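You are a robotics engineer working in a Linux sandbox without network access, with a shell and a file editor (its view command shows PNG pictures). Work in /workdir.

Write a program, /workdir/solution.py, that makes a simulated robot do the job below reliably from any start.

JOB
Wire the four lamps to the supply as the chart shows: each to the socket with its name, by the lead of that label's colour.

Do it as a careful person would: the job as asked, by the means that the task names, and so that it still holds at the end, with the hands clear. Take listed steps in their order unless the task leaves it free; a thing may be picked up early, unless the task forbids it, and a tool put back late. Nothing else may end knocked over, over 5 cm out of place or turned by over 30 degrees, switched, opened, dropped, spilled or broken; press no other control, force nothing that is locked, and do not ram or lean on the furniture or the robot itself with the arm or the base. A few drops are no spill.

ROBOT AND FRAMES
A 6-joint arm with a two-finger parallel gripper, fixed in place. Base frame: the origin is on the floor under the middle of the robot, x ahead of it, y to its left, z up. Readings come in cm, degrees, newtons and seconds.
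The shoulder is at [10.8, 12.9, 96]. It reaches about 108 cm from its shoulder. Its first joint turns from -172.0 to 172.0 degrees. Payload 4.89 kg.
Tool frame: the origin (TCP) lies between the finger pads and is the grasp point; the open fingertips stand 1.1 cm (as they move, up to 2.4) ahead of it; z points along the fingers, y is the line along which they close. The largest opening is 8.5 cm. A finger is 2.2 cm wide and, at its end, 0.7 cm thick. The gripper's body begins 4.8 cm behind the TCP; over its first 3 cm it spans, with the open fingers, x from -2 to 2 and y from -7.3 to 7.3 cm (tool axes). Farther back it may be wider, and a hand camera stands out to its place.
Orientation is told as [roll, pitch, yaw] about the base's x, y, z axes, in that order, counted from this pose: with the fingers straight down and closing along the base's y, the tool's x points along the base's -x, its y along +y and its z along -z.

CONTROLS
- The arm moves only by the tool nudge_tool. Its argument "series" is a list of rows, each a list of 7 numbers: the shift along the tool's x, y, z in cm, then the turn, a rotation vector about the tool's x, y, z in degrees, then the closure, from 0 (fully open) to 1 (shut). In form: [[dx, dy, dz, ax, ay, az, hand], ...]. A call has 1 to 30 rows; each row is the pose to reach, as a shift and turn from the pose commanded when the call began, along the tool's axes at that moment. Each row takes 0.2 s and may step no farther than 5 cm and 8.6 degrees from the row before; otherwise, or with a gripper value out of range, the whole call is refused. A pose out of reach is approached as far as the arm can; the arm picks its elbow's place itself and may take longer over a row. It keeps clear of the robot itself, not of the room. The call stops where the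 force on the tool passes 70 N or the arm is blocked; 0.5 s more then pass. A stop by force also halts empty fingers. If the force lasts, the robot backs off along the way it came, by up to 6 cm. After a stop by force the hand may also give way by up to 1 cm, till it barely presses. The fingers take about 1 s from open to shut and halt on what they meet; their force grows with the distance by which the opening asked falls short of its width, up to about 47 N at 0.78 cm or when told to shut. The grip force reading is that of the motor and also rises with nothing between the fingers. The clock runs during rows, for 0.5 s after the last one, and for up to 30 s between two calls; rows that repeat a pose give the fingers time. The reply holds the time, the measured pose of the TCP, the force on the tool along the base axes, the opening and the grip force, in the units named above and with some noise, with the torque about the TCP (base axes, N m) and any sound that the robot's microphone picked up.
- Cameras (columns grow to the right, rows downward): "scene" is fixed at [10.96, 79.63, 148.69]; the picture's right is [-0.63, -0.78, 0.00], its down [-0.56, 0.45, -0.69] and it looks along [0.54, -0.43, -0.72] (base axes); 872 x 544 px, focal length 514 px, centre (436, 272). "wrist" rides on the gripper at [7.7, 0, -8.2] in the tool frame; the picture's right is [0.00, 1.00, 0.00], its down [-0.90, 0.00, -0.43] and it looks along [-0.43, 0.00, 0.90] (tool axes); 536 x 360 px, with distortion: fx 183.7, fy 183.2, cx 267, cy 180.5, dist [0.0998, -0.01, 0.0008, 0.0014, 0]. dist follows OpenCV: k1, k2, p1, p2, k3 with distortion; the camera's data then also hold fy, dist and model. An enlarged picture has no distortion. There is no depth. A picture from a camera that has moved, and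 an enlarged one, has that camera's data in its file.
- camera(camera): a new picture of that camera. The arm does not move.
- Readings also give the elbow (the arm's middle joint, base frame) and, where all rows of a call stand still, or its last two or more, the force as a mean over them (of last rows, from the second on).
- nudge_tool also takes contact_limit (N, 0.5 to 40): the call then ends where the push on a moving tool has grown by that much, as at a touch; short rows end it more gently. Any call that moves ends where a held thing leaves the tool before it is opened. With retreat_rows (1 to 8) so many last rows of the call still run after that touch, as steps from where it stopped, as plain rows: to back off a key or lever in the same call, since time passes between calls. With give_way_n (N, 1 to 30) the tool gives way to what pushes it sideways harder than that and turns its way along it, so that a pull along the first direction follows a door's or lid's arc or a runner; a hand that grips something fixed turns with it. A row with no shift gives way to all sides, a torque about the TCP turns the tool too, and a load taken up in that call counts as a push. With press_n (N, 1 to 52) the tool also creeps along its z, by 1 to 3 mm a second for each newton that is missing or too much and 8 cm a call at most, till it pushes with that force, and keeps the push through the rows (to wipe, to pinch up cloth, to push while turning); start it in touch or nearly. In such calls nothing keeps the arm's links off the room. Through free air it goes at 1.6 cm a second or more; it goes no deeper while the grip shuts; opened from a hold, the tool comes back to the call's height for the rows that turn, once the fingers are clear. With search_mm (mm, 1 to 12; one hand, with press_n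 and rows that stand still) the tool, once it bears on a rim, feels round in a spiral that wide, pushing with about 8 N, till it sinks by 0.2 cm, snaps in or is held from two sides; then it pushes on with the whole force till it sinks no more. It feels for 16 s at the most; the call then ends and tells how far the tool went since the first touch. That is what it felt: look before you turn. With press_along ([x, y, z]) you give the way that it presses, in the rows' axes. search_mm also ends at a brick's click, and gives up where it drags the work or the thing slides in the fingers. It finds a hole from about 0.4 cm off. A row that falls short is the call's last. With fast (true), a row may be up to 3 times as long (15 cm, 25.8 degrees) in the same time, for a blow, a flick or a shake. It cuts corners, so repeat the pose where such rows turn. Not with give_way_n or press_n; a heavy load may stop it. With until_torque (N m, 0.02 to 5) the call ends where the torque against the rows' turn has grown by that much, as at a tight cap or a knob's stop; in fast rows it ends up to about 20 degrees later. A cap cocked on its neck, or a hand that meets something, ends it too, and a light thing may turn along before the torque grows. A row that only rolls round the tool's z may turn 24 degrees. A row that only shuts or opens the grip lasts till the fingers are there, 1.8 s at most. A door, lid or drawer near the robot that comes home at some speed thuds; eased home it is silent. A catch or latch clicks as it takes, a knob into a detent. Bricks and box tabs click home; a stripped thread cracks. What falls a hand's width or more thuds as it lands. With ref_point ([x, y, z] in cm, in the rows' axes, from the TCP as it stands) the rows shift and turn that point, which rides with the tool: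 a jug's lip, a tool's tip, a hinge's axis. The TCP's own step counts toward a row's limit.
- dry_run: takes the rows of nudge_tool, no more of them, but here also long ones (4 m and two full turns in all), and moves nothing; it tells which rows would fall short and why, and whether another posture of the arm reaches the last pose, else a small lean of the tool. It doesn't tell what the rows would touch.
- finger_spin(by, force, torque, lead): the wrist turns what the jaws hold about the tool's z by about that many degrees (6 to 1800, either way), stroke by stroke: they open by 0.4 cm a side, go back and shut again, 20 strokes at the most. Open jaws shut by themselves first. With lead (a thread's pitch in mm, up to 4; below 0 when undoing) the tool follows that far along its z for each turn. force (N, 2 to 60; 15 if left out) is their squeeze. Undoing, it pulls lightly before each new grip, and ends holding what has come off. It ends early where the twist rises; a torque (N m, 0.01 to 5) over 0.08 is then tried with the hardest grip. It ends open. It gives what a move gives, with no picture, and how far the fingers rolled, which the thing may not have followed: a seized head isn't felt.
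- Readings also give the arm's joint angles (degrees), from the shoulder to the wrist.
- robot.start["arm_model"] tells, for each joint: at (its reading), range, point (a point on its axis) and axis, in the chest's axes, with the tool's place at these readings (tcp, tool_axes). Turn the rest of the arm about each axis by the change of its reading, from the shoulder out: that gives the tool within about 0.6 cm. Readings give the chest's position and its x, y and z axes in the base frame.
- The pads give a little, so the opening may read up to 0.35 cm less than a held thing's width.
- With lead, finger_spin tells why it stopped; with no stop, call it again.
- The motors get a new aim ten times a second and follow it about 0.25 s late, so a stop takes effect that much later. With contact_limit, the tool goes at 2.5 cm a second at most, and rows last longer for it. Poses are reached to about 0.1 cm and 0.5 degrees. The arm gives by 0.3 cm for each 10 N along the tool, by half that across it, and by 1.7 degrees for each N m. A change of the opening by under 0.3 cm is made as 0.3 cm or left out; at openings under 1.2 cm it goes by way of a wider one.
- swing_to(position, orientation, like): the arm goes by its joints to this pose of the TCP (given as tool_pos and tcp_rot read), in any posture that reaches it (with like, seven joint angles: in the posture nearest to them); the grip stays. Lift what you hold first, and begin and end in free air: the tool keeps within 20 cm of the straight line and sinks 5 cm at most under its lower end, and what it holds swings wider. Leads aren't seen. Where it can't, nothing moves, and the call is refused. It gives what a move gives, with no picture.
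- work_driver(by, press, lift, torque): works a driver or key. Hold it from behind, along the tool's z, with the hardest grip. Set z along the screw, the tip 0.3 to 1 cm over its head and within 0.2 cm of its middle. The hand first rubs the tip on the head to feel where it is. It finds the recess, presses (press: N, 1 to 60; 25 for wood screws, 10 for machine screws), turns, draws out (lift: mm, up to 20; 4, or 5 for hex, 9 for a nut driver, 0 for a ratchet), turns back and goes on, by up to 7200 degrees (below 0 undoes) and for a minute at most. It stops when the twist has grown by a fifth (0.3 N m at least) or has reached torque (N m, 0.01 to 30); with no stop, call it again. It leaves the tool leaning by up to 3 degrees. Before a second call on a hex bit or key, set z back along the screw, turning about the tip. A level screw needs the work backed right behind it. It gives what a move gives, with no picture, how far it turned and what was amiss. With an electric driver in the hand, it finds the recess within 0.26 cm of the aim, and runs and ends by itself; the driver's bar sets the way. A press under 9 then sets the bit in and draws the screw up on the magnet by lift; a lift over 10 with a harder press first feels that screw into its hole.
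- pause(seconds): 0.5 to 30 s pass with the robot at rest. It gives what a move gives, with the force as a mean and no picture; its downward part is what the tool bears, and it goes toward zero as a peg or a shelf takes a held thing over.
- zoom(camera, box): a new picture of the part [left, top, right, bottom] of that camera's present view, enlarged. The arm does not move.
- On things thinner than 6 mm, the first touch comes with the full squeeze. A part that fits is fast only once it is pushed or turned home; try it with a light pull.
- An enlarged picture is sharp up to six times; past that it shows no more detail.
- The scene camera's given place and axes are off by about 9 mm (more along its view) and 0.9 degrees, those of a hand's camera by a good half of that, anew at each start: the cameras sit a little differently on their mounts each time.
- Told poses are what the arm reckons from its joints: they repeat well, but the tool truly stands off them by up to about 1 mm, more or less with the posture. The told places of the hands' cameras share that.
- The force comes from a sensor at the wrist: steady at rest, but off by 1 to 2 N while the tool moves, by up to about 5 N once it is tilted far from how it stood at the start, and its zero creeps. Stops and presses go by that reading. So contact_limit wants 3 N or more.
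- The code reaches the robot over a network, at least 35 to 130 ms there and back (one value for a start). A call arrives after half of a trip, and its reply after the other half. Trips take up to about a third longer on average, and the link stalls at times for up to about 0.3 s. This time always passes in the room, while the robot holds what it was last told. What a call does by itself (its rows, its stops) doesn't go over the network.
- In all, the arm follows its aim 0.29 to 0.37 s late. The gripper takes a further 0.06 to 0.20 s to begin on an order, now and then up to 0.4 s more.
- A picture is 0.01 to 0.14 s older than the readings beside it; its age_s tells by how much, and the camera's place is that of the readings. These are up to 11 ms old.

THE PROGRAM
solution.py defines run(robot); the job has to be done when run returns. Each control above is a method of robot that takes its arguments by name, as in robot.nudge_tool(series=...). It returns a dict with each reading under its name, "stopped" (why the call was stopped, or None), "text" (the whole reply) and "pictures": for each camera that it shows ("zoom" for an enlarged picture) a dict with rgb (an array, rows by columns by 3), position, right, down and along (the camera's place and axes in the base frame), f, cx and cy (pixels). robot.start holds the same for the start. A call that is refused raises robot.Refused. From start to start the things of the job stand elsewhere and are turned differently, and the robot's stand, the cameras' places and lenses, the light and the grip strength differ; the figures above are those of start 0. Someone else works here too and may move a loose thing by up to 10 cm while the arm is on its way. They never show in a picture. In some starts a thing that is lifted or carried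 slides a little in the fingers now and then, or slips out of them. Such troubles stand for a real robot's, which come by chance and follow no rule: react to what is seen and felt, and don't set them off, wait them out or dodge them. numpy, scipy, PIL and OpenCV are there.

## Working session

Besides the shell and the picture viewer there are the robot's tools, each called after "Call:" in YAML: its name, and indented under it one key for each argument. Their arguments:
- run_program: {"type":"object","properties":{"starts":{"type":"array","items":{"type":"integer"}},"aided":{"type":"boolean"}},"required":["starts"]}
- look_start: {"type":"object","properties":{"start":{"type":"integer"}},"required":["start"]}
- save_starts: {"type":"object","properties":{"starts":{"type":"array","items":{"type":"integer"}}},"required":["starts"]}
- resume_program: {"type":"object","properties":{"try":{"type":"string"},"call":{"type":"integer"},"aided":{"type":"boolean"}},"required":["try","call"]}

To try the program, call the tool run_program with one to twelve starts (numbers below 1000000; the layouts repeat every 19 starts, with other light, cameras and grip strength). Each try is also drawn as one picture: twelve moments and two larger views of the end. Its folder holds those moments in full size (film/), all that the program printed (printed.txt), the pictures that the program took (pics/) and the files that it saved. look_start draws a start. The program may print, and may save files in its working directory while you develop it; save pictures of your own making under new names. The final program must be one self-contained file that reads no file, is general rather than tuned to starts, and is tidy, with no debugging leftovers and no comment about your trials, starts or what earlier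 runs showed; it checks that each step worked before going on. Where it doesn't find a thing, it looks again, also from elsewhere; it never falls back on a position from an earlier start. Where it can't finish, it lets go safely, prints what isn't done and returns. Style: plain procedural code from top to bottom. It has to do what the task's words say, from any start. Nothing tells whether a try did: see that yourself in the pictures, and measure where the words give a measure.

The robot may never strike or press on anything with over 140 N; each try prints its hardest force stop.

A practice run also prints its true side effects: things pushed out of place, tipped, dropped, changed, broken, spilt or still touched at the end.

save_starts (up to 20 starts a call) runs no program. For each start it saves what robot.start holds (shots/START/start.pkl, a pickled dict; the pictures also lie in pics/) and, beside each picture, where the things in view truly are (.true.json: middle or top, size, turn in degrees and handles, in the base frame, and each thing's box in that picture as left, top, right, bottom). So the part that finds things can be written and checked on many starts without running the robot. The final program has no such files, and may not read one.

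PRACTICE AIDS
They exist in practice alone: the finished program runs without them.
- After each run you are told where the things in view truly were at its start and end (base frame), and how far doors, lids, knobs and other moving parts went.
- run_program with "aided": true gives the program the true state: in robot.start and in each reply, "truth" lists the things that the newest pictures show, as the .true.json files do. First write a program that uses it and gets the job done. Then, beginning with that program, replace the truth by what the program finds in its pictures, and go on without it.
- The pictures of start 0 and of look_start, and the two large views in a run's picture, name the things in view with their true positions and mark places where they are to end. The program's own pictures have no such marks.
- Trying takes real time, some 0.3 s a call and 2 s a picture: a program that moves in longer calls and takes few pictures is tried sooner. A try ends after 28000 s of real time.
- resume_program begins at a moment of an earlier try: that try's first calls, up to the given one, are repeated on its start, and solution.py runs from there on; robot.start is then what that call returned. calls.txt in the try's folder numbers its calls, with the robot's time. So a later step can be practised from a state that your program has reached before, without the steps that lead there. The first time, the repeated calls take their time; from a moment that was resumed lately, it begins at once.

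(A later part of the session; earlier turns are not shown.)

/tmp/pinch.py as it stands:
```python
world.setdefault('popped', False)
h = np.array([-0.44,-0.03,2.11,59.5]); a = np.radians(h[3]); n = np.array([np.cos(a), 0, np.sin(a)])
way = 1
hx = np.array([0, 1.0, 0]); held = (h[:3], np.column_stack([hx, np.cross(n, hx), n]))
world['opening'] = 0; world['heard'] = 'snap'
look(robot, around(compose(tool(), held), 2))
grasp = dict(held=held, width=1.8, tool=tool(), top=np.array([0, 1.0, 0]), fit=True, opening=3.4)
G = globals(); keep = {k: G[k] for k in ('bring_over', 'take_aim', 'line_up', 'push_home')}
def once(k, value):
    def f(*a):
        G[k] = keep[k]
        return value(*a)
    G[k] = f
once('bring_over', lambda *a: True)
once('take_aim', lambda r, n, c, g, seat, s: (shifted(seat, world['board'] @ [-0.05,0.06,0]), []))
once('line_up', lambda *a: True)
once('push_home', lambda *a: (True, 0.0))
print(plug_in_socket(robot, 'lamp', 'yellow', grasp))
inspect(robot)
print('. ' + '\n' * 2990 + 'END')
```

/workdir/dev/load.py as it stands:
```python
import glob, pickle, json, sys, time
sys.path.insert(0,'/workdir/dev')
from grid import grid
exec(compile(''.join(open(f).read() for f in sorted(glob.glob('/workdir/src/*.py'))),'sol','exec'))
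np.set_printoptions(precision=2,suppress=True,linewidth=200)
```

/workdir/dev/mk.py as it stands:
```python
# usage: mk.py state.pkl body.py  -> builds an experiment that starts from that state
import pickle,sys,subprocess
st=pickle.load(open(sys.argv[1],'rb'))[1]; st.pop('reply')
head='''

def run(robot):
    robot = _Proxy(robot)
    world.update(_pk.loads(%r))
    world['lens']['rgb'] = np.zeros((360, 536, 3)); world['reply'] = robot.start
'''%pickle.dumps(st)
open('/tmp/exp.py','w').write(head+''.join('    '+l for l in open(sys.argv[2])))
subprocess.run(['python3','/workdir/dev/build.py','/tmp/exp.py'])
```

```bash
cd /workdir && cat src/g_work.py
```

```text
# ---------------------------------------------------------------- handling a plug

def around(plug, size):
    return plug[0] + size * np.vstack([np.eye(3), -np.eye(3)])


def holding():
    return world["opening"] == 0 and 2 * BODY[1] - 0.25 < world["reply"]["grip_width"] < 2.5


def note_faces(grasp):
    """Note by which faces the jaws hold the plug, which may have rolled. False if they hold it by its edges."""
    width, other = world["reply"]["grip_width"] + 0.04, 2 * (BODY[0] + BODY[1]) - grasp["width"]
    if abs(width - other) < 0.14:
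        quarter = turned(90 * UP).round()
        grasp.update(width=other, held=(grasp["held"][0], grasp["held"][1] @ quarter), top=grasp["top"] @ quarter)
    return abs(width - grasp["width"]) < 0.14


def let_go(robot, opening):
    """Open the jaws and draw the hand out backward."""
    set_jaws(robot, opening)
    here = tool()
    follow(robot, [raised(shifted(here, 6 * unit(UP - here[1][:, 2])), 0)], 2.0, contact_limit=6)


def draw_out(robot, plug, taken):
    """Pinch a hemmed-in plug and draw it into the open. Gives its new place, or None if there is no room for that."""
    poses, world["opening"] = pinch_way(plug, taken), PINCH
    if poses is None or not travel(robot, poses[0]):
        return None
    follow(robot, poses[1:2], 0.5, contact_limit=6)
    set_jaws(robot, 0)
    follow(robot, poses[2:], 1.0, contact_limit=10)
    let_go(robot, PINCH)
    return plug[0] + poses[3][0] - poses[2][0]


def take(robot, colour, plug, grasp):
    """Close the jaws on the plug, following it if it gives way. False if they don't get it."""
    goal, world["opening"] = grasp["tool"], grasp["opening"]
    if not travel(robot, shifted(goal, 3.5 * UP)):
        return False
    for height in (3.5, 0):
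        slack = (0.6, 0.6, 0.08, 1, 1, 12) if abs(plug[1][2, 2]) < 0.1 else (0.6, 0.6, 0.32, 4, 4, 12)
        now, borne = fit_plug([look(robot, around(plug, 3.4))], colour, plug, slack, (0.6, 0.4, 0.2, 0.1, 0.06))
        if likeness(borne) < 0.4:
            if height:
                return False
            break
        moved = compose(now, compose(inverse(plug), goal))
        moved = shifted(moved, UP * max(clearances(*goal, 2)[1].clip(max=0.13) - clearances(*moved, 2)[1], 0))
        if not height and np.linalg.norm(moved[0] - goal[0]) < 0.15:
            break
        if clearances(*moved, grasp["opening"])[0] < 0 or not reachable(*moved, -0.8):
            return False
        goal, plug = moved, now
        if not follow(robot, [shifted(goal, 0.6 * height * UP), goal], 0.5, contact_limit=8):
            if tool()[0][2] > goal[0][2] + 0.6:
                return False
    set_jaws(robot, 0)
    return holding()


def load_of(grasp):
    """The held plug as balls in the tool frame."""
    return [np.r_[placed(grasp["held"], UP * along), 1.0] for along in (0, 1.4)]


def carry(robot, grasp, goal, height, via=()):
    """Take the held plug gently to a tool pose, by a higher way if something holds it back."""
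    return any(holding() and follow(robot, way_over(goal, height + extra, load_of(grasp), via), 2.5, contact_limit=12)
               for extra in (0, 6, 12))


def put_down(robot, colour, grasp, tried):
    """Lay the held plug where it is better to take; nearer to its other end if the cord holds it back,
    and at the worst right under the hand. Gives the place."""
    for share in (0.84, 0.72, 0.6):
        goal = resting_place(colour, grasp, tried, share * CORD) or grasp["tool"]
        if carry(robot, grasp, shifted(goal, 1.5 * UP), 6) or not holding():
            break
    else:
        goal = shifted(tool(), -UP * clearances(*tool(), 2.0, load_of(grasp))[1])
    if holding():
        follow(robot, [goal], 0.4, contact_limit=5)
    place = np.r_[compose(tool(), grasp["held"])[0][:2], world["bench"] + BODY[1]]
    let_go(robot, max(grasp["width"], world["reply"]["grip_width"]) + 1.6)
    return place


def line_up(robot, plug, held, back):
    """Bring the held plug's tip to its place in that pose. The joints stick in small moves, so a miss is
    made good by backing off that far, with a little twist, and coming in afresh. False if the hand is held back."""
    if not follow(robot, [compose(plug, inverse(held))], 1.0, holds=2):
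        return False
    for share in (0.5, 0.8, 0.5, 0.4, 0.3, 0.3):
        miss = placed(compose(tool(), held), PLUG_TIP) - placed(plug, PLUG_TIP)
        if np.linalg.norm(miss[:2]) < 0.04:
            break
        send(robot, [np.r_[(k * back - share * miss) @ tool()[1], [2 * k] * 3] for k in (1, 1, 0, 0, 0)])
    return True


def press(robot, seat, held):
    """Push the plug down, giving way sideways, till it snaps, bears on the rim or takes the full force.
    After a snap push it to the bottom; then ease off. Gives how far it then stood over its seat."""
    def proud():
        return compose(tool(), held)[0][2] - seat[0][2]

    step(robot, np.zeros(3), 1)
    rest, aim, shift = force(), tool()[0], -UP * max(proud() - 0.75, 0.25)
    for _ in range(16):
        if step(robot, shift)["stopped"]:
            return proud()
        aim, felt, left = aim + shift, force() - rest, proud()
        if "snap" in world["heard"] or felt[2] > (8 if left > 0.75 else 20 if left > 0.65 else 47) or left < -0.4:
            break
        shift = np.r_[np.clip(0.012 * felt[:2], -0.08, 0.08), -0.45 if 15 < felt[2] < 35 else -0.3]
    for _ in range(2):
        if "snap" in world["heard"] and force()[2] - rest[2] < 40:
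            step(robot, -0.3 * UP)
            aim = aim - 0.3 * UP
    left = proud()
    step(robot, (tool()[0] - aim) * [0.3, 0.3, 1] - 0.03 * UP, 1)
    return left


def push_home(robot, seat, grasp):
    """Press the plug in. If it enters but isn't home, the pads may bear on the strip: grip higher and press again.
    Gives whether it snapped and went all the way down, and how far it stands over its seat."""
    world["heard"] = ""
    proud = press(robot, seat, grasp["held"])
    if proud < 0.65 and (proud > 0.06 or "snap" not in world["heard"]):
        set_jaws(robot, grasp["width"] + 0.5)
        step(robot, 0.4 * UP, 0)
        set_jaws(robot, 0)
        grasp["held"] = compose(inverse(tool()), shifted(seat, proud * UP))
        proud = press(robot, seat, grasp["held"])
    return "snap" in world["heard"] and proud < 0.2, proud


def stays_down(robot, colour, grasp, seat):
    """Open the jaws and see whether the plug stays on its seat. If it rises, as on a pinched cord, grip it again."""
    set_jaws(robot, grasp["width"] + 1.4)
    view = look(robot, around(seat, 2.5))
    plug, borne = fit_plug([view], colour, seat, (0.05, 0.05, 0.4, 2, 2, 1), (0.4, 0.2, 0.1, 0.06))
    rise = plug[0][2] - seat[0][2]
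    if borne["body"] < 0.5 or rise < 0.12:
        return True
    step(robot, rise * UP, 0)
    set_jaws(robot, 0)
    return False


def check_hold(robot, colour, grasp):
    """Look at the held plug and note how it lies in the hand. Gives the picture, or None if it isn't seen there."""
    if not (holding() and note_faces(grasp)):
        return None
    view = look(robot, placed(compose(tool(), grasp["held"]), CORNERS * [1.0, 0.4, 3.0]))
    held, borne = pose_in_hand(view, colour, grasp["held"])
    if borne < 1.7:
        return None
    grasp["held"] = held
    return view


def take_aim(robot, name, colour, grasp, seat, aside):
    """Set the plug's tip down beside its socket. One picture then shows both on the same level, which tells how
    far off the tip is. Corrects the hold, and gives the seat as seen and the colours of cords that lie in the way."""
    follow(robot, [compose(shifted(seat, aside + 1.3 * UP), inverse(grasp["held"]))], 1.0)
    step(robot, np.zeros(3), 1)
    rest, aim = force(), tool()[0]
    for drop in (0.4, 0.13, 0.13, 0.13):
        step(robot, -drop * UP)
        aim, touching = aim - drop * UP, force()[2] - rest[2] > 2.5
        if touching:
            break
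    view = check_hold(robot, colour, grasp)
    hole = socket_seen(view, name, colour) if view else None
    seat = socket_of(name, colour) + BODY[2] * UP, seat[1]
    if hole is not None:
        plug = compose(view["tool"], grasp["held"])
        edge = placed(plug, held_edges(grasp["held"], colour)["tip"][0].mean(0) + ROUND[1] * UP)
        sunk, sight = hole[2] - placed(plug, PLUG_TIP)[2], unit(edge - view["at"])
        if sight[2] < -0.17:
            seat = hole + BODY[2] * UP, seat[1]
            if touching and abs(sunk) < 0.25:
                grasp["held"] = compose(inverse(view["tool"]), shifted(plug, sight * sunk / sight[2]))
    step(robot, (tool()[0][2] - aim[2] + 0.5) * UP, 0)
    return seat, cords_at(view, name, colour) if view else []


def beside(grasp, seat, stroke, rise):
    """The tool pose that holds the plug that high over its seat, and as far off by that stroke as there is room."""
    shift = world["board"] @ [stroke[0] * np.sign(in_board(seat[0])[0]), stroke[1], 0]
    for share in np.linspace(1, 0, 7):
        pose = compose(shifted(seat, share * shift + rise * UP), inverse(grasp["held"]))
        if reachable(*pose) and clearances(*pose, grasp["width"])[0] > 0.1:
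            break
    return pose


def sweep(robot, grasp, seat, start):
    """Sweep cords off a socket with the held plug's tip. Unless start is None, the plug is first lifted over them
    to the place of that stroke."""
    poses = [beside(grasp, seat, stroke, 1.3) for stroke in STROKES]
    if start is not None:
        follow(robot, [shifted(tool(), 4 * UP), shifted(poses[start], 4 * UP), poses[start]], 1.0, contact_limit=6)
    for pose in poses:
        follow(robot, [pose], 1.0, 0, contact_limit=6)


def gate(name, colour, pose):
    """For a pose at a socket, that pose in front of the supply from which the hand comes in between the cords.
    None for the inner lamps, which are reached from above."""
    u, v, _ = in_board(socket_of(name, colour))
    if name == "lamp" and abs(u) < STRIPS["lamp"]["pitch"]:
        return None
    return shifted(pose, world["board"] @ [4 * np.sign(u) * (name == "lamp"), -7 - v, 0])


def bring_over(robot, name, colour, grasp, seat):
    """Carry the held plug over its socket, passing in front of the supply so that the cord stays off the camera.
    Other cords loop over the outer lamps, so there the hand comes in low from the side and pushes them ahead."""
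    here, over = tool(), beside(grasp, seat, (0, 0), 3.5)
    entry, height, via = gate(name, colour, over), 11 if name == "supply" else 14, []
    if entry:
        swing = azimuth(here[1][:, 1]) - azimuth(over[1][:, 1])
        via = [(on_board(np.clip(in_board(here[0])[0], -18, 18), -8, 0), turned(UP * swing) @ over[1]), entry]
    elif any(key == "supply" for key, _ in world["seated"]):
        height = 26
    stroke = STROKES[0] if entry and name == "lamp" else (0, 0)
    if not carry(robot, grasp, beside(grasp, seat, stroke, 3.5), height, via):
        return False
    check_hold(robot, colour, grasp)
    if any(stroke):
        follow(robot, [beside(grasp, seat, stroke, 1.9), beside(grasp, seat, (0, 0), 1.9)], 1.0, contact_limit=8)
    return True


def edge_along(robot, poses, limit):
    """Go from pose to pose. False if on one leg something twice holds the hand back by that force."""
    return all(any(follow(robot, [pose], contact_limit=limit) for _ in range(2)) for pose in poses)


def come_clear(robot, name, colour):
    """Draw the empty hand back and up till no cord can hang on it. If one does, turn the camera to the middle
    of the board and back away from under the cord."""
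    here, top = tool(), world["bench"] + 30
    out = gate(name, colour, here) or raised(here, top - 20)
    if edge_along(robot, [out, raised(out, top - 14), raised(upright(out), top)], 4):
        return
    outward_side = np.sign(in_board(here[0])[0])
    for side, limit in ((outward_side, 4), (-outward_side, 4), (outward_side, 10)):
        axes = tool_axes(facing_robot() - 90 * side, -30)
        follow(robot, [(on_board(in_board(here[0])[0], 4, 17), axes)], contact_limit=8)
        out = raised((on_board(24 * side, 4, 17), axes), 0)
        if edge_along(robot, [out, raised(upright(out), top)], limit):
            return


def back_out(robot, name, colour):
    """Take the held plug away from its socket by the way it came."""
    above = raised(tool(), world["bench"] + (11 if name == "supply" else 14))
    way_back = gate(name, colour, above) or raised(above, world["bench"] + 22)
    follow(robot, [above, raised(way_back, 0)], 2.0, contact_limit=10)


def plug_in_socket(robot, name, colour, grasp):
    """Carry the held plug over its socket and push it home. False if it is still in the hand, or lost."""
    tail = grasp["tool"][0] if anchor_of(colour) is None else anchor_of(colour)
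    way, width = way_in(name, colour, grasp["held"], tail), grasp["width"]
    if way is None or not bring_over(robot, name, colour, grasp, seated_pose(name, colour, way)):
        return False
    seat, side = seated_pose(name, colour, way), unit(tool()[1][:, 1] * [1, 1, 0])
    side = side * np.sign(side @ world["board"] @ [0.5 * np.sign(in_board(seat[0])[0]), -1, 0])
    offers, sweeps, pinches = list(SEARCH), 0, 0
    while offers and holding() and grasp["width"] == width and way_in(name, colour, grasp["held"], tail) == way:
        seat, cords = take_aim(robot, name, colour, grasp, seat, (width / 2 + 0.65) * side)
        if cords and sweeps < 2 + (len(offers) < len(SEARCH)):
            # A lead that lies loose is pushed from the inner side, so that its loop doesn't end round the plug.
            sweep(robot, grasp, seat, 1 if any(anchor_of(other) is None for other in cords) else None)
            sweeps += 1
            continue
        along, across = offers.pop(0)
        offered = shifted(seat, along * np.cross(side, UP) + across * side + 1.35 * UP)
        if not line_up(robot, offered, grasp["held"], 1.2 * (side + unit(tool()[1] @ EYE * [1, 1, 0])) + 0.4 * UP):
            break
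        home, proud = push_home(robot, seat, grasp)
        if home and (pinches > 2 or stays_down(robot, colour, grasp, seat)):
            world["seated"].add((name, colour))
            let_go(robot, grasp["width"] + 1.4)
            come_clear(robot, name, colour)
            return True
        follow(robot, [shifted(tool(), (1.6 - proud) * UP)], 1.0)
        if check_hold(robot, colour, grasp) and "snap" in world["heard"]:
            offers, pinches = list(SEARCH), pinches + 1
            sweep(robot, grasp, seat, pinches % 2)
    back_out(robot, name, colour)
    return False


# ---------------------------------------------------------------- the job

def seat_under(colour, plug):
    """The strip in whose socket a plug in that pose sits home, or None."""
    for name in STRIPS:
        off = plug[0] - seated_pose(name, colour)[0]
        if np.linalg.norm(off[:2]) < 0.35 and off[2] < 0.25 and plug[1][2, 2] < -0.98:
            return name
    return None


def inspect(robot):
    """Look at the seated plugs, from up to three sides, and strike off those that are not seen to be home."""
    doubted, world["popped"], world["heard"] = set(world["seated"]), False, ""
    for turn in (0, 35, -35):
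        pose = first_reachable(looking_at(on_board(0, 12.5, 5), 40, facing_robot() + turn, slant)
                               for slant in (-20, -15, -10, -5))
        if doubted and pose and travel(robot, pose):
            for name, colour in sorted(doubted):
                seat = seated_pose(name, colour)
                view = look(robot, around(seat, 3.5))
                plug, borne = fit_plug([view], colour, seat, (0.1, 0.1, 0.4, 1, 1, 1), (0.4, 0.2, 0.1, 0.06))
                if borne["body"] > 0.5 and seat_under(colour, plug):
                    doubted.remove((name, colour))
    world["seated"] -= doubted


def pick_plug(robot, name, colour, places, failed, moves):
    """Study the places till one holds a loose plug with a grasp, and give both. A plug that is hemmed in is drawn
    out and looked at anew."""
    for place in places[:4]:
        plug, taken = study(robot, colour, place)
        if plug and seat_under(colour, plug):
            world["seated"].add((seat_under(colour, plug), colour))
        elif plug:
            grasp = None if len(blocking(taken)) else choose_grasp(name, colour, plug, failed, moves)
            if not grasp:
                drawn = draw_out(robot, plug, taken)
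                plug = plug if drawn is None else study(robot, colour, drawn)[0]
                grasp = plug and choose_grasp(name, colour, plug, failed, moves)
            if grasp:
                return plug, grasp
    return None, None


def connect(robot, name, colour):
    """Get a loose plug of that colour into that socket, in several attempts."""
    near, failed, tried, misses = None, [], [], 0
    for _ in range(10):
        places, near = survey(robot, colour, misses) if near is None else [near], None
        plug, grasp = pick_plug(robot, name, colour, places, failed, len(tried))
        if (name, colour) in world["seated"]:
            return
        if not grasp:
            misses += 1
            continue
        if not take(robot, colour, plug, grasp):
            failed.append(grasp["tool"])
            let_go(robot, grasp["opening"])
            near = plug[0]
            continue
        follow(robot, [raised(shifted(tool(), 2.5 * UP), 0)], 1.5)
        if note_faces(grasp) and grasp["fit"] and check_hold(robot, colour, grasp):
            if plug_in_socket(robot, name, colour, grasp):
                return
        if holding():
            near = put_down(robot, colour, grasp, tried)
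            tried.append(near)
        else:
            let_go(robot, grasp["opening"])


def open_sockets():
    """The sockets still to fill. The hand reaches the inner lamps over the supply, so they come first;
    the outer lamps are reached round the supply's ends."""
    order = world["strips"]["lamp"]["order"]
    inner, outer = (order[2], order[1]), (order[0], order[3])
    sockets = list(product(("lamp", "supply"), inner))
    sockets += [(name, colour) for colour in outer for name in ("supply", "lamp")]
    return [socket for socket in sockets if socket not in world["seated"]]


def wire_up(robot):
    """Fill every socket, look over the work, and go over what has come loose."""
    tries = {}
    while True:
        waiting = [socket for socket in open_sockets() if tries.get(socket, 0) < 3]
        if not waiting:
            return
        socket = min(waiting, key=lambda socket: tries.get(socket, 0) > 1)
        tries[socket] = tries.get(socket, 0) + 1
        try:
            connect(robot, *socket)
        except robot.Refused as refusal:
            print(f"The robot refused a call: {refusal}")
            if holding():
                follow(robot, [shifted(tool(), -UP * clearances(*tool(), 2.0)[1])], 1.0, contact_limit=5)
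            let_go(robot, 3.5)
        if world["popped"] or len(waiting) == 1:
            inspect(robot)


def run(robot):
    world.update(reply=robot.start, offset=np.zeros(3), mount=np.zeros(6), opening=STROKE, heard="", popped=False,
                 seated=set(), lens=view_of(robot.start["pictures"]["wrist"]),
                 shoulder=np.add(robot.start["chest position"], robot.start["arm_model"]["point"][0]))
    if find_board(robot):
        wire_up(robot)
    else:
        print("The supply and the lamps were not found.")
    for colour, name in product(HUES, STRIPS):
        if (name, colour) not in world["seated"]:
            print(f"Not done: the {colour} lead is not in its {name} socket.")
```

```bash
cd /workdir && ls runs/046_start143 runs/046_start143/pics runs/046_start143/film; cat runs/046_start143/calls.txt | cut -c1-200; cat dev/rp.py; cat dev/lg.sh; cat /tmp/mkpinch.py
```

```text
runs/046_start143:
calls.txt
d0003_fit.pkl
d0011_fit.pkl
d0012_fit.pkl
d0013_fit.pkl
d0014_fit.pkl
d0015_fit.pkl
d0016_fit.pkl
d0016_inspect.pkl
film
film.png
pics
printed.txt
solution.py

runs/046_start143/film:
00_481s.png
01_508s.png
02_508s.png
03_540s.png
04_540s.png
05_577s.png
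06_577s.png
07_608s.png
08_608s.png
09_641s.png
10_641s.png
11_667s.png

runs/046_start143/pics:
391_zoom.json
391_zoom.png
394_zoom.json
394_zoom.png
397_zoom.json
397_zoom.png
402_zoom.json
402_zoom.png
403_zoom.json
403_zoom.png
404_zoom.json
404_zoom.png
405_zoom.json
405_zoom.png
406_zoom.json
406_zoom.png
407_zoom.json
407_zoom.png
1 0.1 s zoom
2 3.0 s nudge_tool
3 3.1 s zoom
4 5.1 s nudge_tool
5 5.2 s zoom
6 8.5 s nudge_tool
7 8.5 s zoom
8 11.8 s nudge_tool
9 11.9 s zoom
10 15.2 s nudge_tool
11 15.3 s zoom
12 18.8 s nudge_tool
13 18.9 s zoom
14 24.2 s nudge_tool
15 24.3 s zoom
16 24.5 s zoom
17 26.6 s nudge_tool
18 26.7 s zoom
19 28.9 s nudge_tool
20 29.0 s zoom
21 30.9 s nudge_tool
22 31.0 s zoom
23 35.6 s nudge_tool
24 35.7 s zoom
25 38.3 s nudge_tool
26 38.4 s zoom
27 40.2 s nudge_tool
28 41.5 s nudge_tool
29 47.7 s nudge_tool
30 49.4 s nudge_tool
31 50.5 s nudge_tool
32 53.9 s nudge_tool
33 53.9 s zoom
34 56.3 s nudge_tool
35 56.3 s zoom
36 58.5 s nudge_tool
37 58.5 s zoom
38 60.7 s nudge_tool
39 60.8 s zoom
40 65.4 s nudge_tool
41 65.4 s zoom
42 68.0 s nudge_tool
43 68.1 s zoom
44 69.9 s nudge_tool
45 71.2 s nudge_tool
46 71.3 s zoom
47 88.9 s nudge_tool
48 88.9 s zoom
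49 90.7 s nudge_tool
50 91.8 s nudge_tool
51 93.1 s nudge_tool
52 94.4 s nudge_tool
53 94.5 s zoom
54 95.6 s nudge_tool
55 97.1 s nudge_tool
56 98.2 s nudge_tool
57 99.5 s nudge_tool
58 100.8 s nudge_tool
59 102.1 s nudge_tool
60 103.4 s nudge_tool
61 104.7 s nudge_tool
62 106.0 s nudge_tool
63 107.2 s nudge_tool
64 108.5 s nudge_tool
65 109.6 s nudge_tool
66 110.9 s nudge_tool
67 114.2 s nudge_tool
68 114.3 s zoom
69 115.4 s nudge_tool
70 117.8 s nudge_tool
71 124.2 s nudge_tool
72 125.6 s nudge_tool
73 125.7 s zoom
74 125.9 s zoom
75 127.6 s nudge_tool
76 127.7 s zoom
77 129.6 s nudge_tool
78 129.7 s zoom
79 131.8 s nudge_tool
80 131.9 s zoom
81 137.3 s nudge_tool
82 137.4 s zoom
83 140.2 s nudge_tool
84 140.3 s zoom
85 142.1 s nudge_tool
86 143.4 s nudge_tool
87 151.7 s nudge_tool
88 153.3 s nudge_tool
89 154.6 s nudge_tool
90 157.9 s nudge_tool
91 158.0 s zoom
92 160.8 s nudge_tool
93 160.8 s zoom
94 163.0 s nudge_tool
95 163.1 s zoom
96 165.5 s nudge_tool
97 165.6 s zoom
98 170.1 s nudge_tool
99 170.2 s zoom
100 172.8 s nudge_tool
101 172.8 s zoom
102 174.6 s nudge_tool
103 175.9 s nudge_tool
104 175.9 s zoom
105 194.0 s nudge_tool
106 194.1 s zoom
107 195.8 s nudge_tool
108 196.9 s nudge_tool
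109 198.2 s nudge_tool
110 199.5 s nudge_tool
111 199.6 s zoom
112 200.8 s nudge_tool
113 202.3 s nudge_tool
114 203.3 s nudge_tool
115 204.6 s nudge_tool
116 205.9 s nudge_tool
117 207.2 s nudge_tool
118 208.5 s nudge_tool
119 209.8 s nudge_tool
120 211.1 s nudge_tool
121 212.4 s nudge_tool
122 213.7 s nudge_tool
123 214.8 s nudge_tool
124 216.1 s nudge_tool
125 219.4 s nudge_tool
126 219.4 s zoom
127 220.6 s nudge_tool
128 223.0 s nudge_tool
129 229.5 s nudge_tool
130 230.8 s nudge_tool
131 230.9 s zoom
132 231.1 s zoom
133 233.3 s nudge_tool
134 233.3 s zoom
135 235.8 s nudge_tool
136 235.8 s zoom
137 237.9 s nudge_tool
138 238.0 s zoom
139 244.0 s nudge_tool
140 244.0 s zoom
141 246.9 s nudge_tool
142 247.0 s zoom
143 248.7 s nudge_tool
144 250.0 s nudge_tool
145 250.1 s zoom
146 264.3 s nudge_tool
147 264.4 s zoom
148 266.1 s nudge_tool
149 267.2 s nudge_tool
150 268.5 s nudge_tool
151 268.6 s zoom
152 269.8 s nudge_tool
153 271.2 s nudge_tool
154 272.3 s nudge_tool
155 273.6 s nudge_tool
156 274.9 s nudge_tool
157 276.2 s nudge_tool
158 277.5 s nudge_tool
159 278.8 s nudge_tool
160 280.1 s nudge_tool
161 281.4 s nudge_tool
162 282.4 s nudge_tool
163 283.7 s nudge_tool
164 287.0 s nudge_tool
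165 287.1 s zoom
166 290.8 s nudge_tool
167 292.9 s nudge_tool
168 299.4 s nudge_tool
169 301.4 s nudge_tool
170 301.4 s zoom
171 301.7 s zoom
172 303.6 s nudge_tool
173 303.7 s zoom
174 306.1 s nudge_tool
175 306.2 s zoom
176 308.4 s nudge_tool
177 308.4 s zoom
178 314.5 s nudge_tool
179 314.6 s zoom
180 317.7 s nudge_tool
181 317.7 s zoom
182 319.5 s nudge_tool
183 320.8 s nudge_tool
184 320.9 s zoom
185 334.0 s nudge_tool
186 334.1 s zoom
187 336.9 s nudge_tool
188 338.0 s nudge_tool
189 339.3 s nudge_tool
190 340.6 s nudge_tool
191 340.6 s zoom
192 341.8 s nudge_tool
193 343.2 s nudge_tool
194 344.9 s nudge_tool
195 346.6 s nudge_tool
196 348.3 s nudge_tool
197 350.0 s nudge_tool
198 351.1 s nudge_tool
199 352.4 s nudge_tool
200 353.7 s nudge_tool
201 355.0 s nudge_tool
202 356.3 s nudge_tool
203 357.6 s nudge_tool
204 358.9 s nudge_tool
205 360.2 s nudge_tool
206 361.3 s nudge_tool
207 362.7 s nudge_tool
208 366.0 s nudge_tool
209 366.0 s zoom
210 369.8 s nudge_tool
211 372.0 s nudge_tool
212 378.5 s nudge_tool
213 380.5 s nudge_tool
214 380.5 s zoom
215 380.8 s zoom
216 383.1 s nudge_tool
217 383.2 s zoom
218 385.1 s nudge_tool
219 385.2 s zoom
220 387.3 s nudge_tool
221 387.4 s zoom
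222 393.9 s nudge_tool
223 396.2 s nudge_tool
224 397.7 s nudge_tool
225 400.2 s nudge_tool
226 401.9 s nudge_tool
227 405.2 s nudge_tool
228 405.3 s zoom
229 409.4 s nudge_tool
230 409.5 s zoom
231 411.4 s nudge_tool
232 411.5 s zoom
233 413.4 s nudge_tool
234 413.5 s zoom
235 420.0 s nudge_tool
236 420.1 s zoom
237 422.6 s nudge_tool
238 422.7 s zoom
239 424.5 s nudge_tool
240 425.8 s nudge_tool
241 425.9 s zoom
242 447.2 s nudge_tool
243 447.3 s zoom
244 449.0 s nudge_tool
245 450.1 s nudge_tool
246 451.4 s nudge_tool
247 451.5 s zoom
248 452.6 s nudge_tool
249 454.1 s nudge_tool
250 455.8 s nudge_tool
251 457.5 s nudge_tool
252 459.4 s nudge_tool
253 460.5 s nudge_tool
254 461.8 s nudge_tool
255 463.1 s nudge_tool
256 464.4 s nudge_tool
257 465.7 s nudge_tool
258 466.9 s nudge_tool
259 468.2 s nudge_tool
260 469.5 s nudge_tool
261 470.6 s nudge_tool
262 471.9 s nudge_tool
263 475.2 s nudge_tool
264 475.3 s zoom
265 479.0 s nudge_tool
266 481.2 s nudge_tool
267 487.7 s nudge_tool
268 489.5 s nudge_tool
269 489.5 s zoom
270 489.8 s zoom
271 491.9 s nudge_tool
272 492.0 s zoom
273 494.2 s nudge_tool
274 494.3 s zoom
275 496.2 s nudge_tool
276 496.3 s zoom
277 503.3 s nudge_tool
278 503.3 s zoom
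279 506.0 s nudge_tool
280 506.1 s zoom
281 507.9 s nudge_tool
282 509.2 s nudge_tool
283 519.0 s nudge_tool
284 520.7 s nudge_tool
285 522.0 s nudge_tool
286 525.3 s nudge_tool
287 525.4 s zoom
288 528.7 s nudge_tool
289 528.8 s zoom
290 531.1 s nudge_tool
291 531.2 s zoom
292 533.6 s nudge_tool
293 533.7 s zoom
294 540.0 s nudge_tool
295 540.1 s zoom
296 542.9 s nudge_tool
297 543.0 s zoom
298 544.7 s nudge_tool
299 546.0 s nudge_tool
300 546.1 s zoom
301 565.0 s nudge_tool
302 577.2 s nudge_tool
303 577.2 s zoom
304 582.8 s nudge_tool
305 584.1 s nudge_tool
306 585.2 s nudge_tool
307 586.5 s nudge_tool
308 586.6 s zoom
309 588.8 s nudge_tool
310 591.3 s nudge_tool
311 595.4 s nudge_tool
312 597.1 s nudge_tool
313 598.5 s nudge_tool
314 601.0 s nudge_tool
315 602.9 s nudge_tool
316 604.2 s nudge_tool
317 605.3 s nudge_tool
318 606.6 s nudge_tool
319 606.6 s zoom
320 607.8 s nudge_tool
321 609.4 s nudge_tool
322 611.0 s nudge_tool
323 612.1 s nudge_tool
324 613.4 s nudge_tool
325 614.7 s nudge_tool
326 615.8 s nudge_tool
327 616.9 s nudge_tool
328 617.0 s zoom
329 618.6 s nudge_tool
330 619.6 s nudge_tool
331 620.9 s nudge_tool
332 622.2 s nudge_tool
333 622.4 s zoom
334 623.7 s nudge_tool
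335 625.2 s nudge_tool
336 626.9 s nudge_tool
337 627.9 s nudge_tool
338 629.2 s nudge_tool
339 630.5 s nudge_tool
340 631.8 s nudge_tool
341 633.1 s nudge_tool
342 634.4 s nudge_tool
343 635.6 s nudge_tool
344 636.9 s nudge_tool
345 638.2 s nudge_tool
346 639.3 s nudge_tool
347 639.4 s zoom
348 641.1 s nudge_tool
349 641.2 s zoom
350 642.4 s nudge_tool
351 645.7 s nudge_tool
352 645.8 s zoom
353 654.7 s nudge_tool
354 657.1 s nudge_tool
355 663.6 s nudge_tool
356 665.4 s nudge_tool
357 665.6 s zoom
358 665.9 s zoom
359 666.3 s zoom
360 666.6 s zoom
361 666.9 s zoom
362 667.2 s zoom
# pictures of a (resumed) dev run by the hook's own call count
import sys,glob,pickle
exec(open('/workdir/dev/load.py').read()); exec(open('/workdir/dev/draw.py').read())
ims=[]
for run in sys.argv[3:]:
    run,_,kinds=run.partition(':')
    for f in sorted(glob.glob(f'runs/{run}/d*.pkl')):
        kind=f.split('/')[-1][6:-4]
        if kind in (kinds or 'socket_seen').split(','):
            a=case(f); v=a[0] if isinstance(a[0],dict) else a[0][0]
            ims.append(label(v['rgb'].copy(),run[9:]+':'+f.split('/')[-1][1:5]))
grid(ims[:24],int(sys.argv[1]),'dev/v.png',int(sys.argv[2]))
#!/bin/bash
# usage: lg.sh run from to [pattern to drop]
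awk -v a=$2 -v b=$3 '{n=substr($0,2,4)+0; if(n>=a&&n<=b) print}' runs/$1/printed.txt | grep -v "${4:-  step }" | sed 's/stopped in row/row/; s/the force on the tool changed by as much as was asked; the commanded pose now lies on the row.s line, as far along as the tool got/LIMIT/' | cut -c1-170
import sys,subprocess
run,pk,held,hole=sys.argv[1:5]
open('/tmp/pinch.py','w').write(f'''world.setdefault('popped', False)
h = np.array({held}); a = np.radians(h[3]); n = np.array([np.cos(a), 0, np.sin(a)])
way = 1
hx = np.array([0, 1.0, 0]); held = (h[:3], np.column_stack([hx, np.cross(n, hx), n]))
world['opening'] = 0; world['heard'] = 'snap'
look(robot, around(compose(tool(), held), 2))
grasp = dict(held=held, width=1.8, tool=tool(), top=np.array([0, 1.0, 0]), fit=True, opening=3.4)
G = globals(); keep = {{k: G[k] for k in ('bring_over', 'take_aim', 'line_up', 'push_home')}}
def once(k, value):
    def f(*a):
        G[k] = keep[k]
        return value(*a)
    G[k] = f
once('bring_over', lambda *a: True)
once('take_aim', lambda r, n, c, g, seat, s: (shifted(seat, world['board'] @ {hole}), []))
once('line_up', lambda *a: True)
once('push_home', lambda *a: (True, 0.0))
print(plug_in_socket(robot, 'lamp', 'yellow', grasp))
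inspect(robot)
print('. ' + '\\n' * 2990 + 'END')
''')
subprocess.run(['python3','dev/mk.py',f'runs/{run}/{pk}','/tmp/pinch.py'])
```

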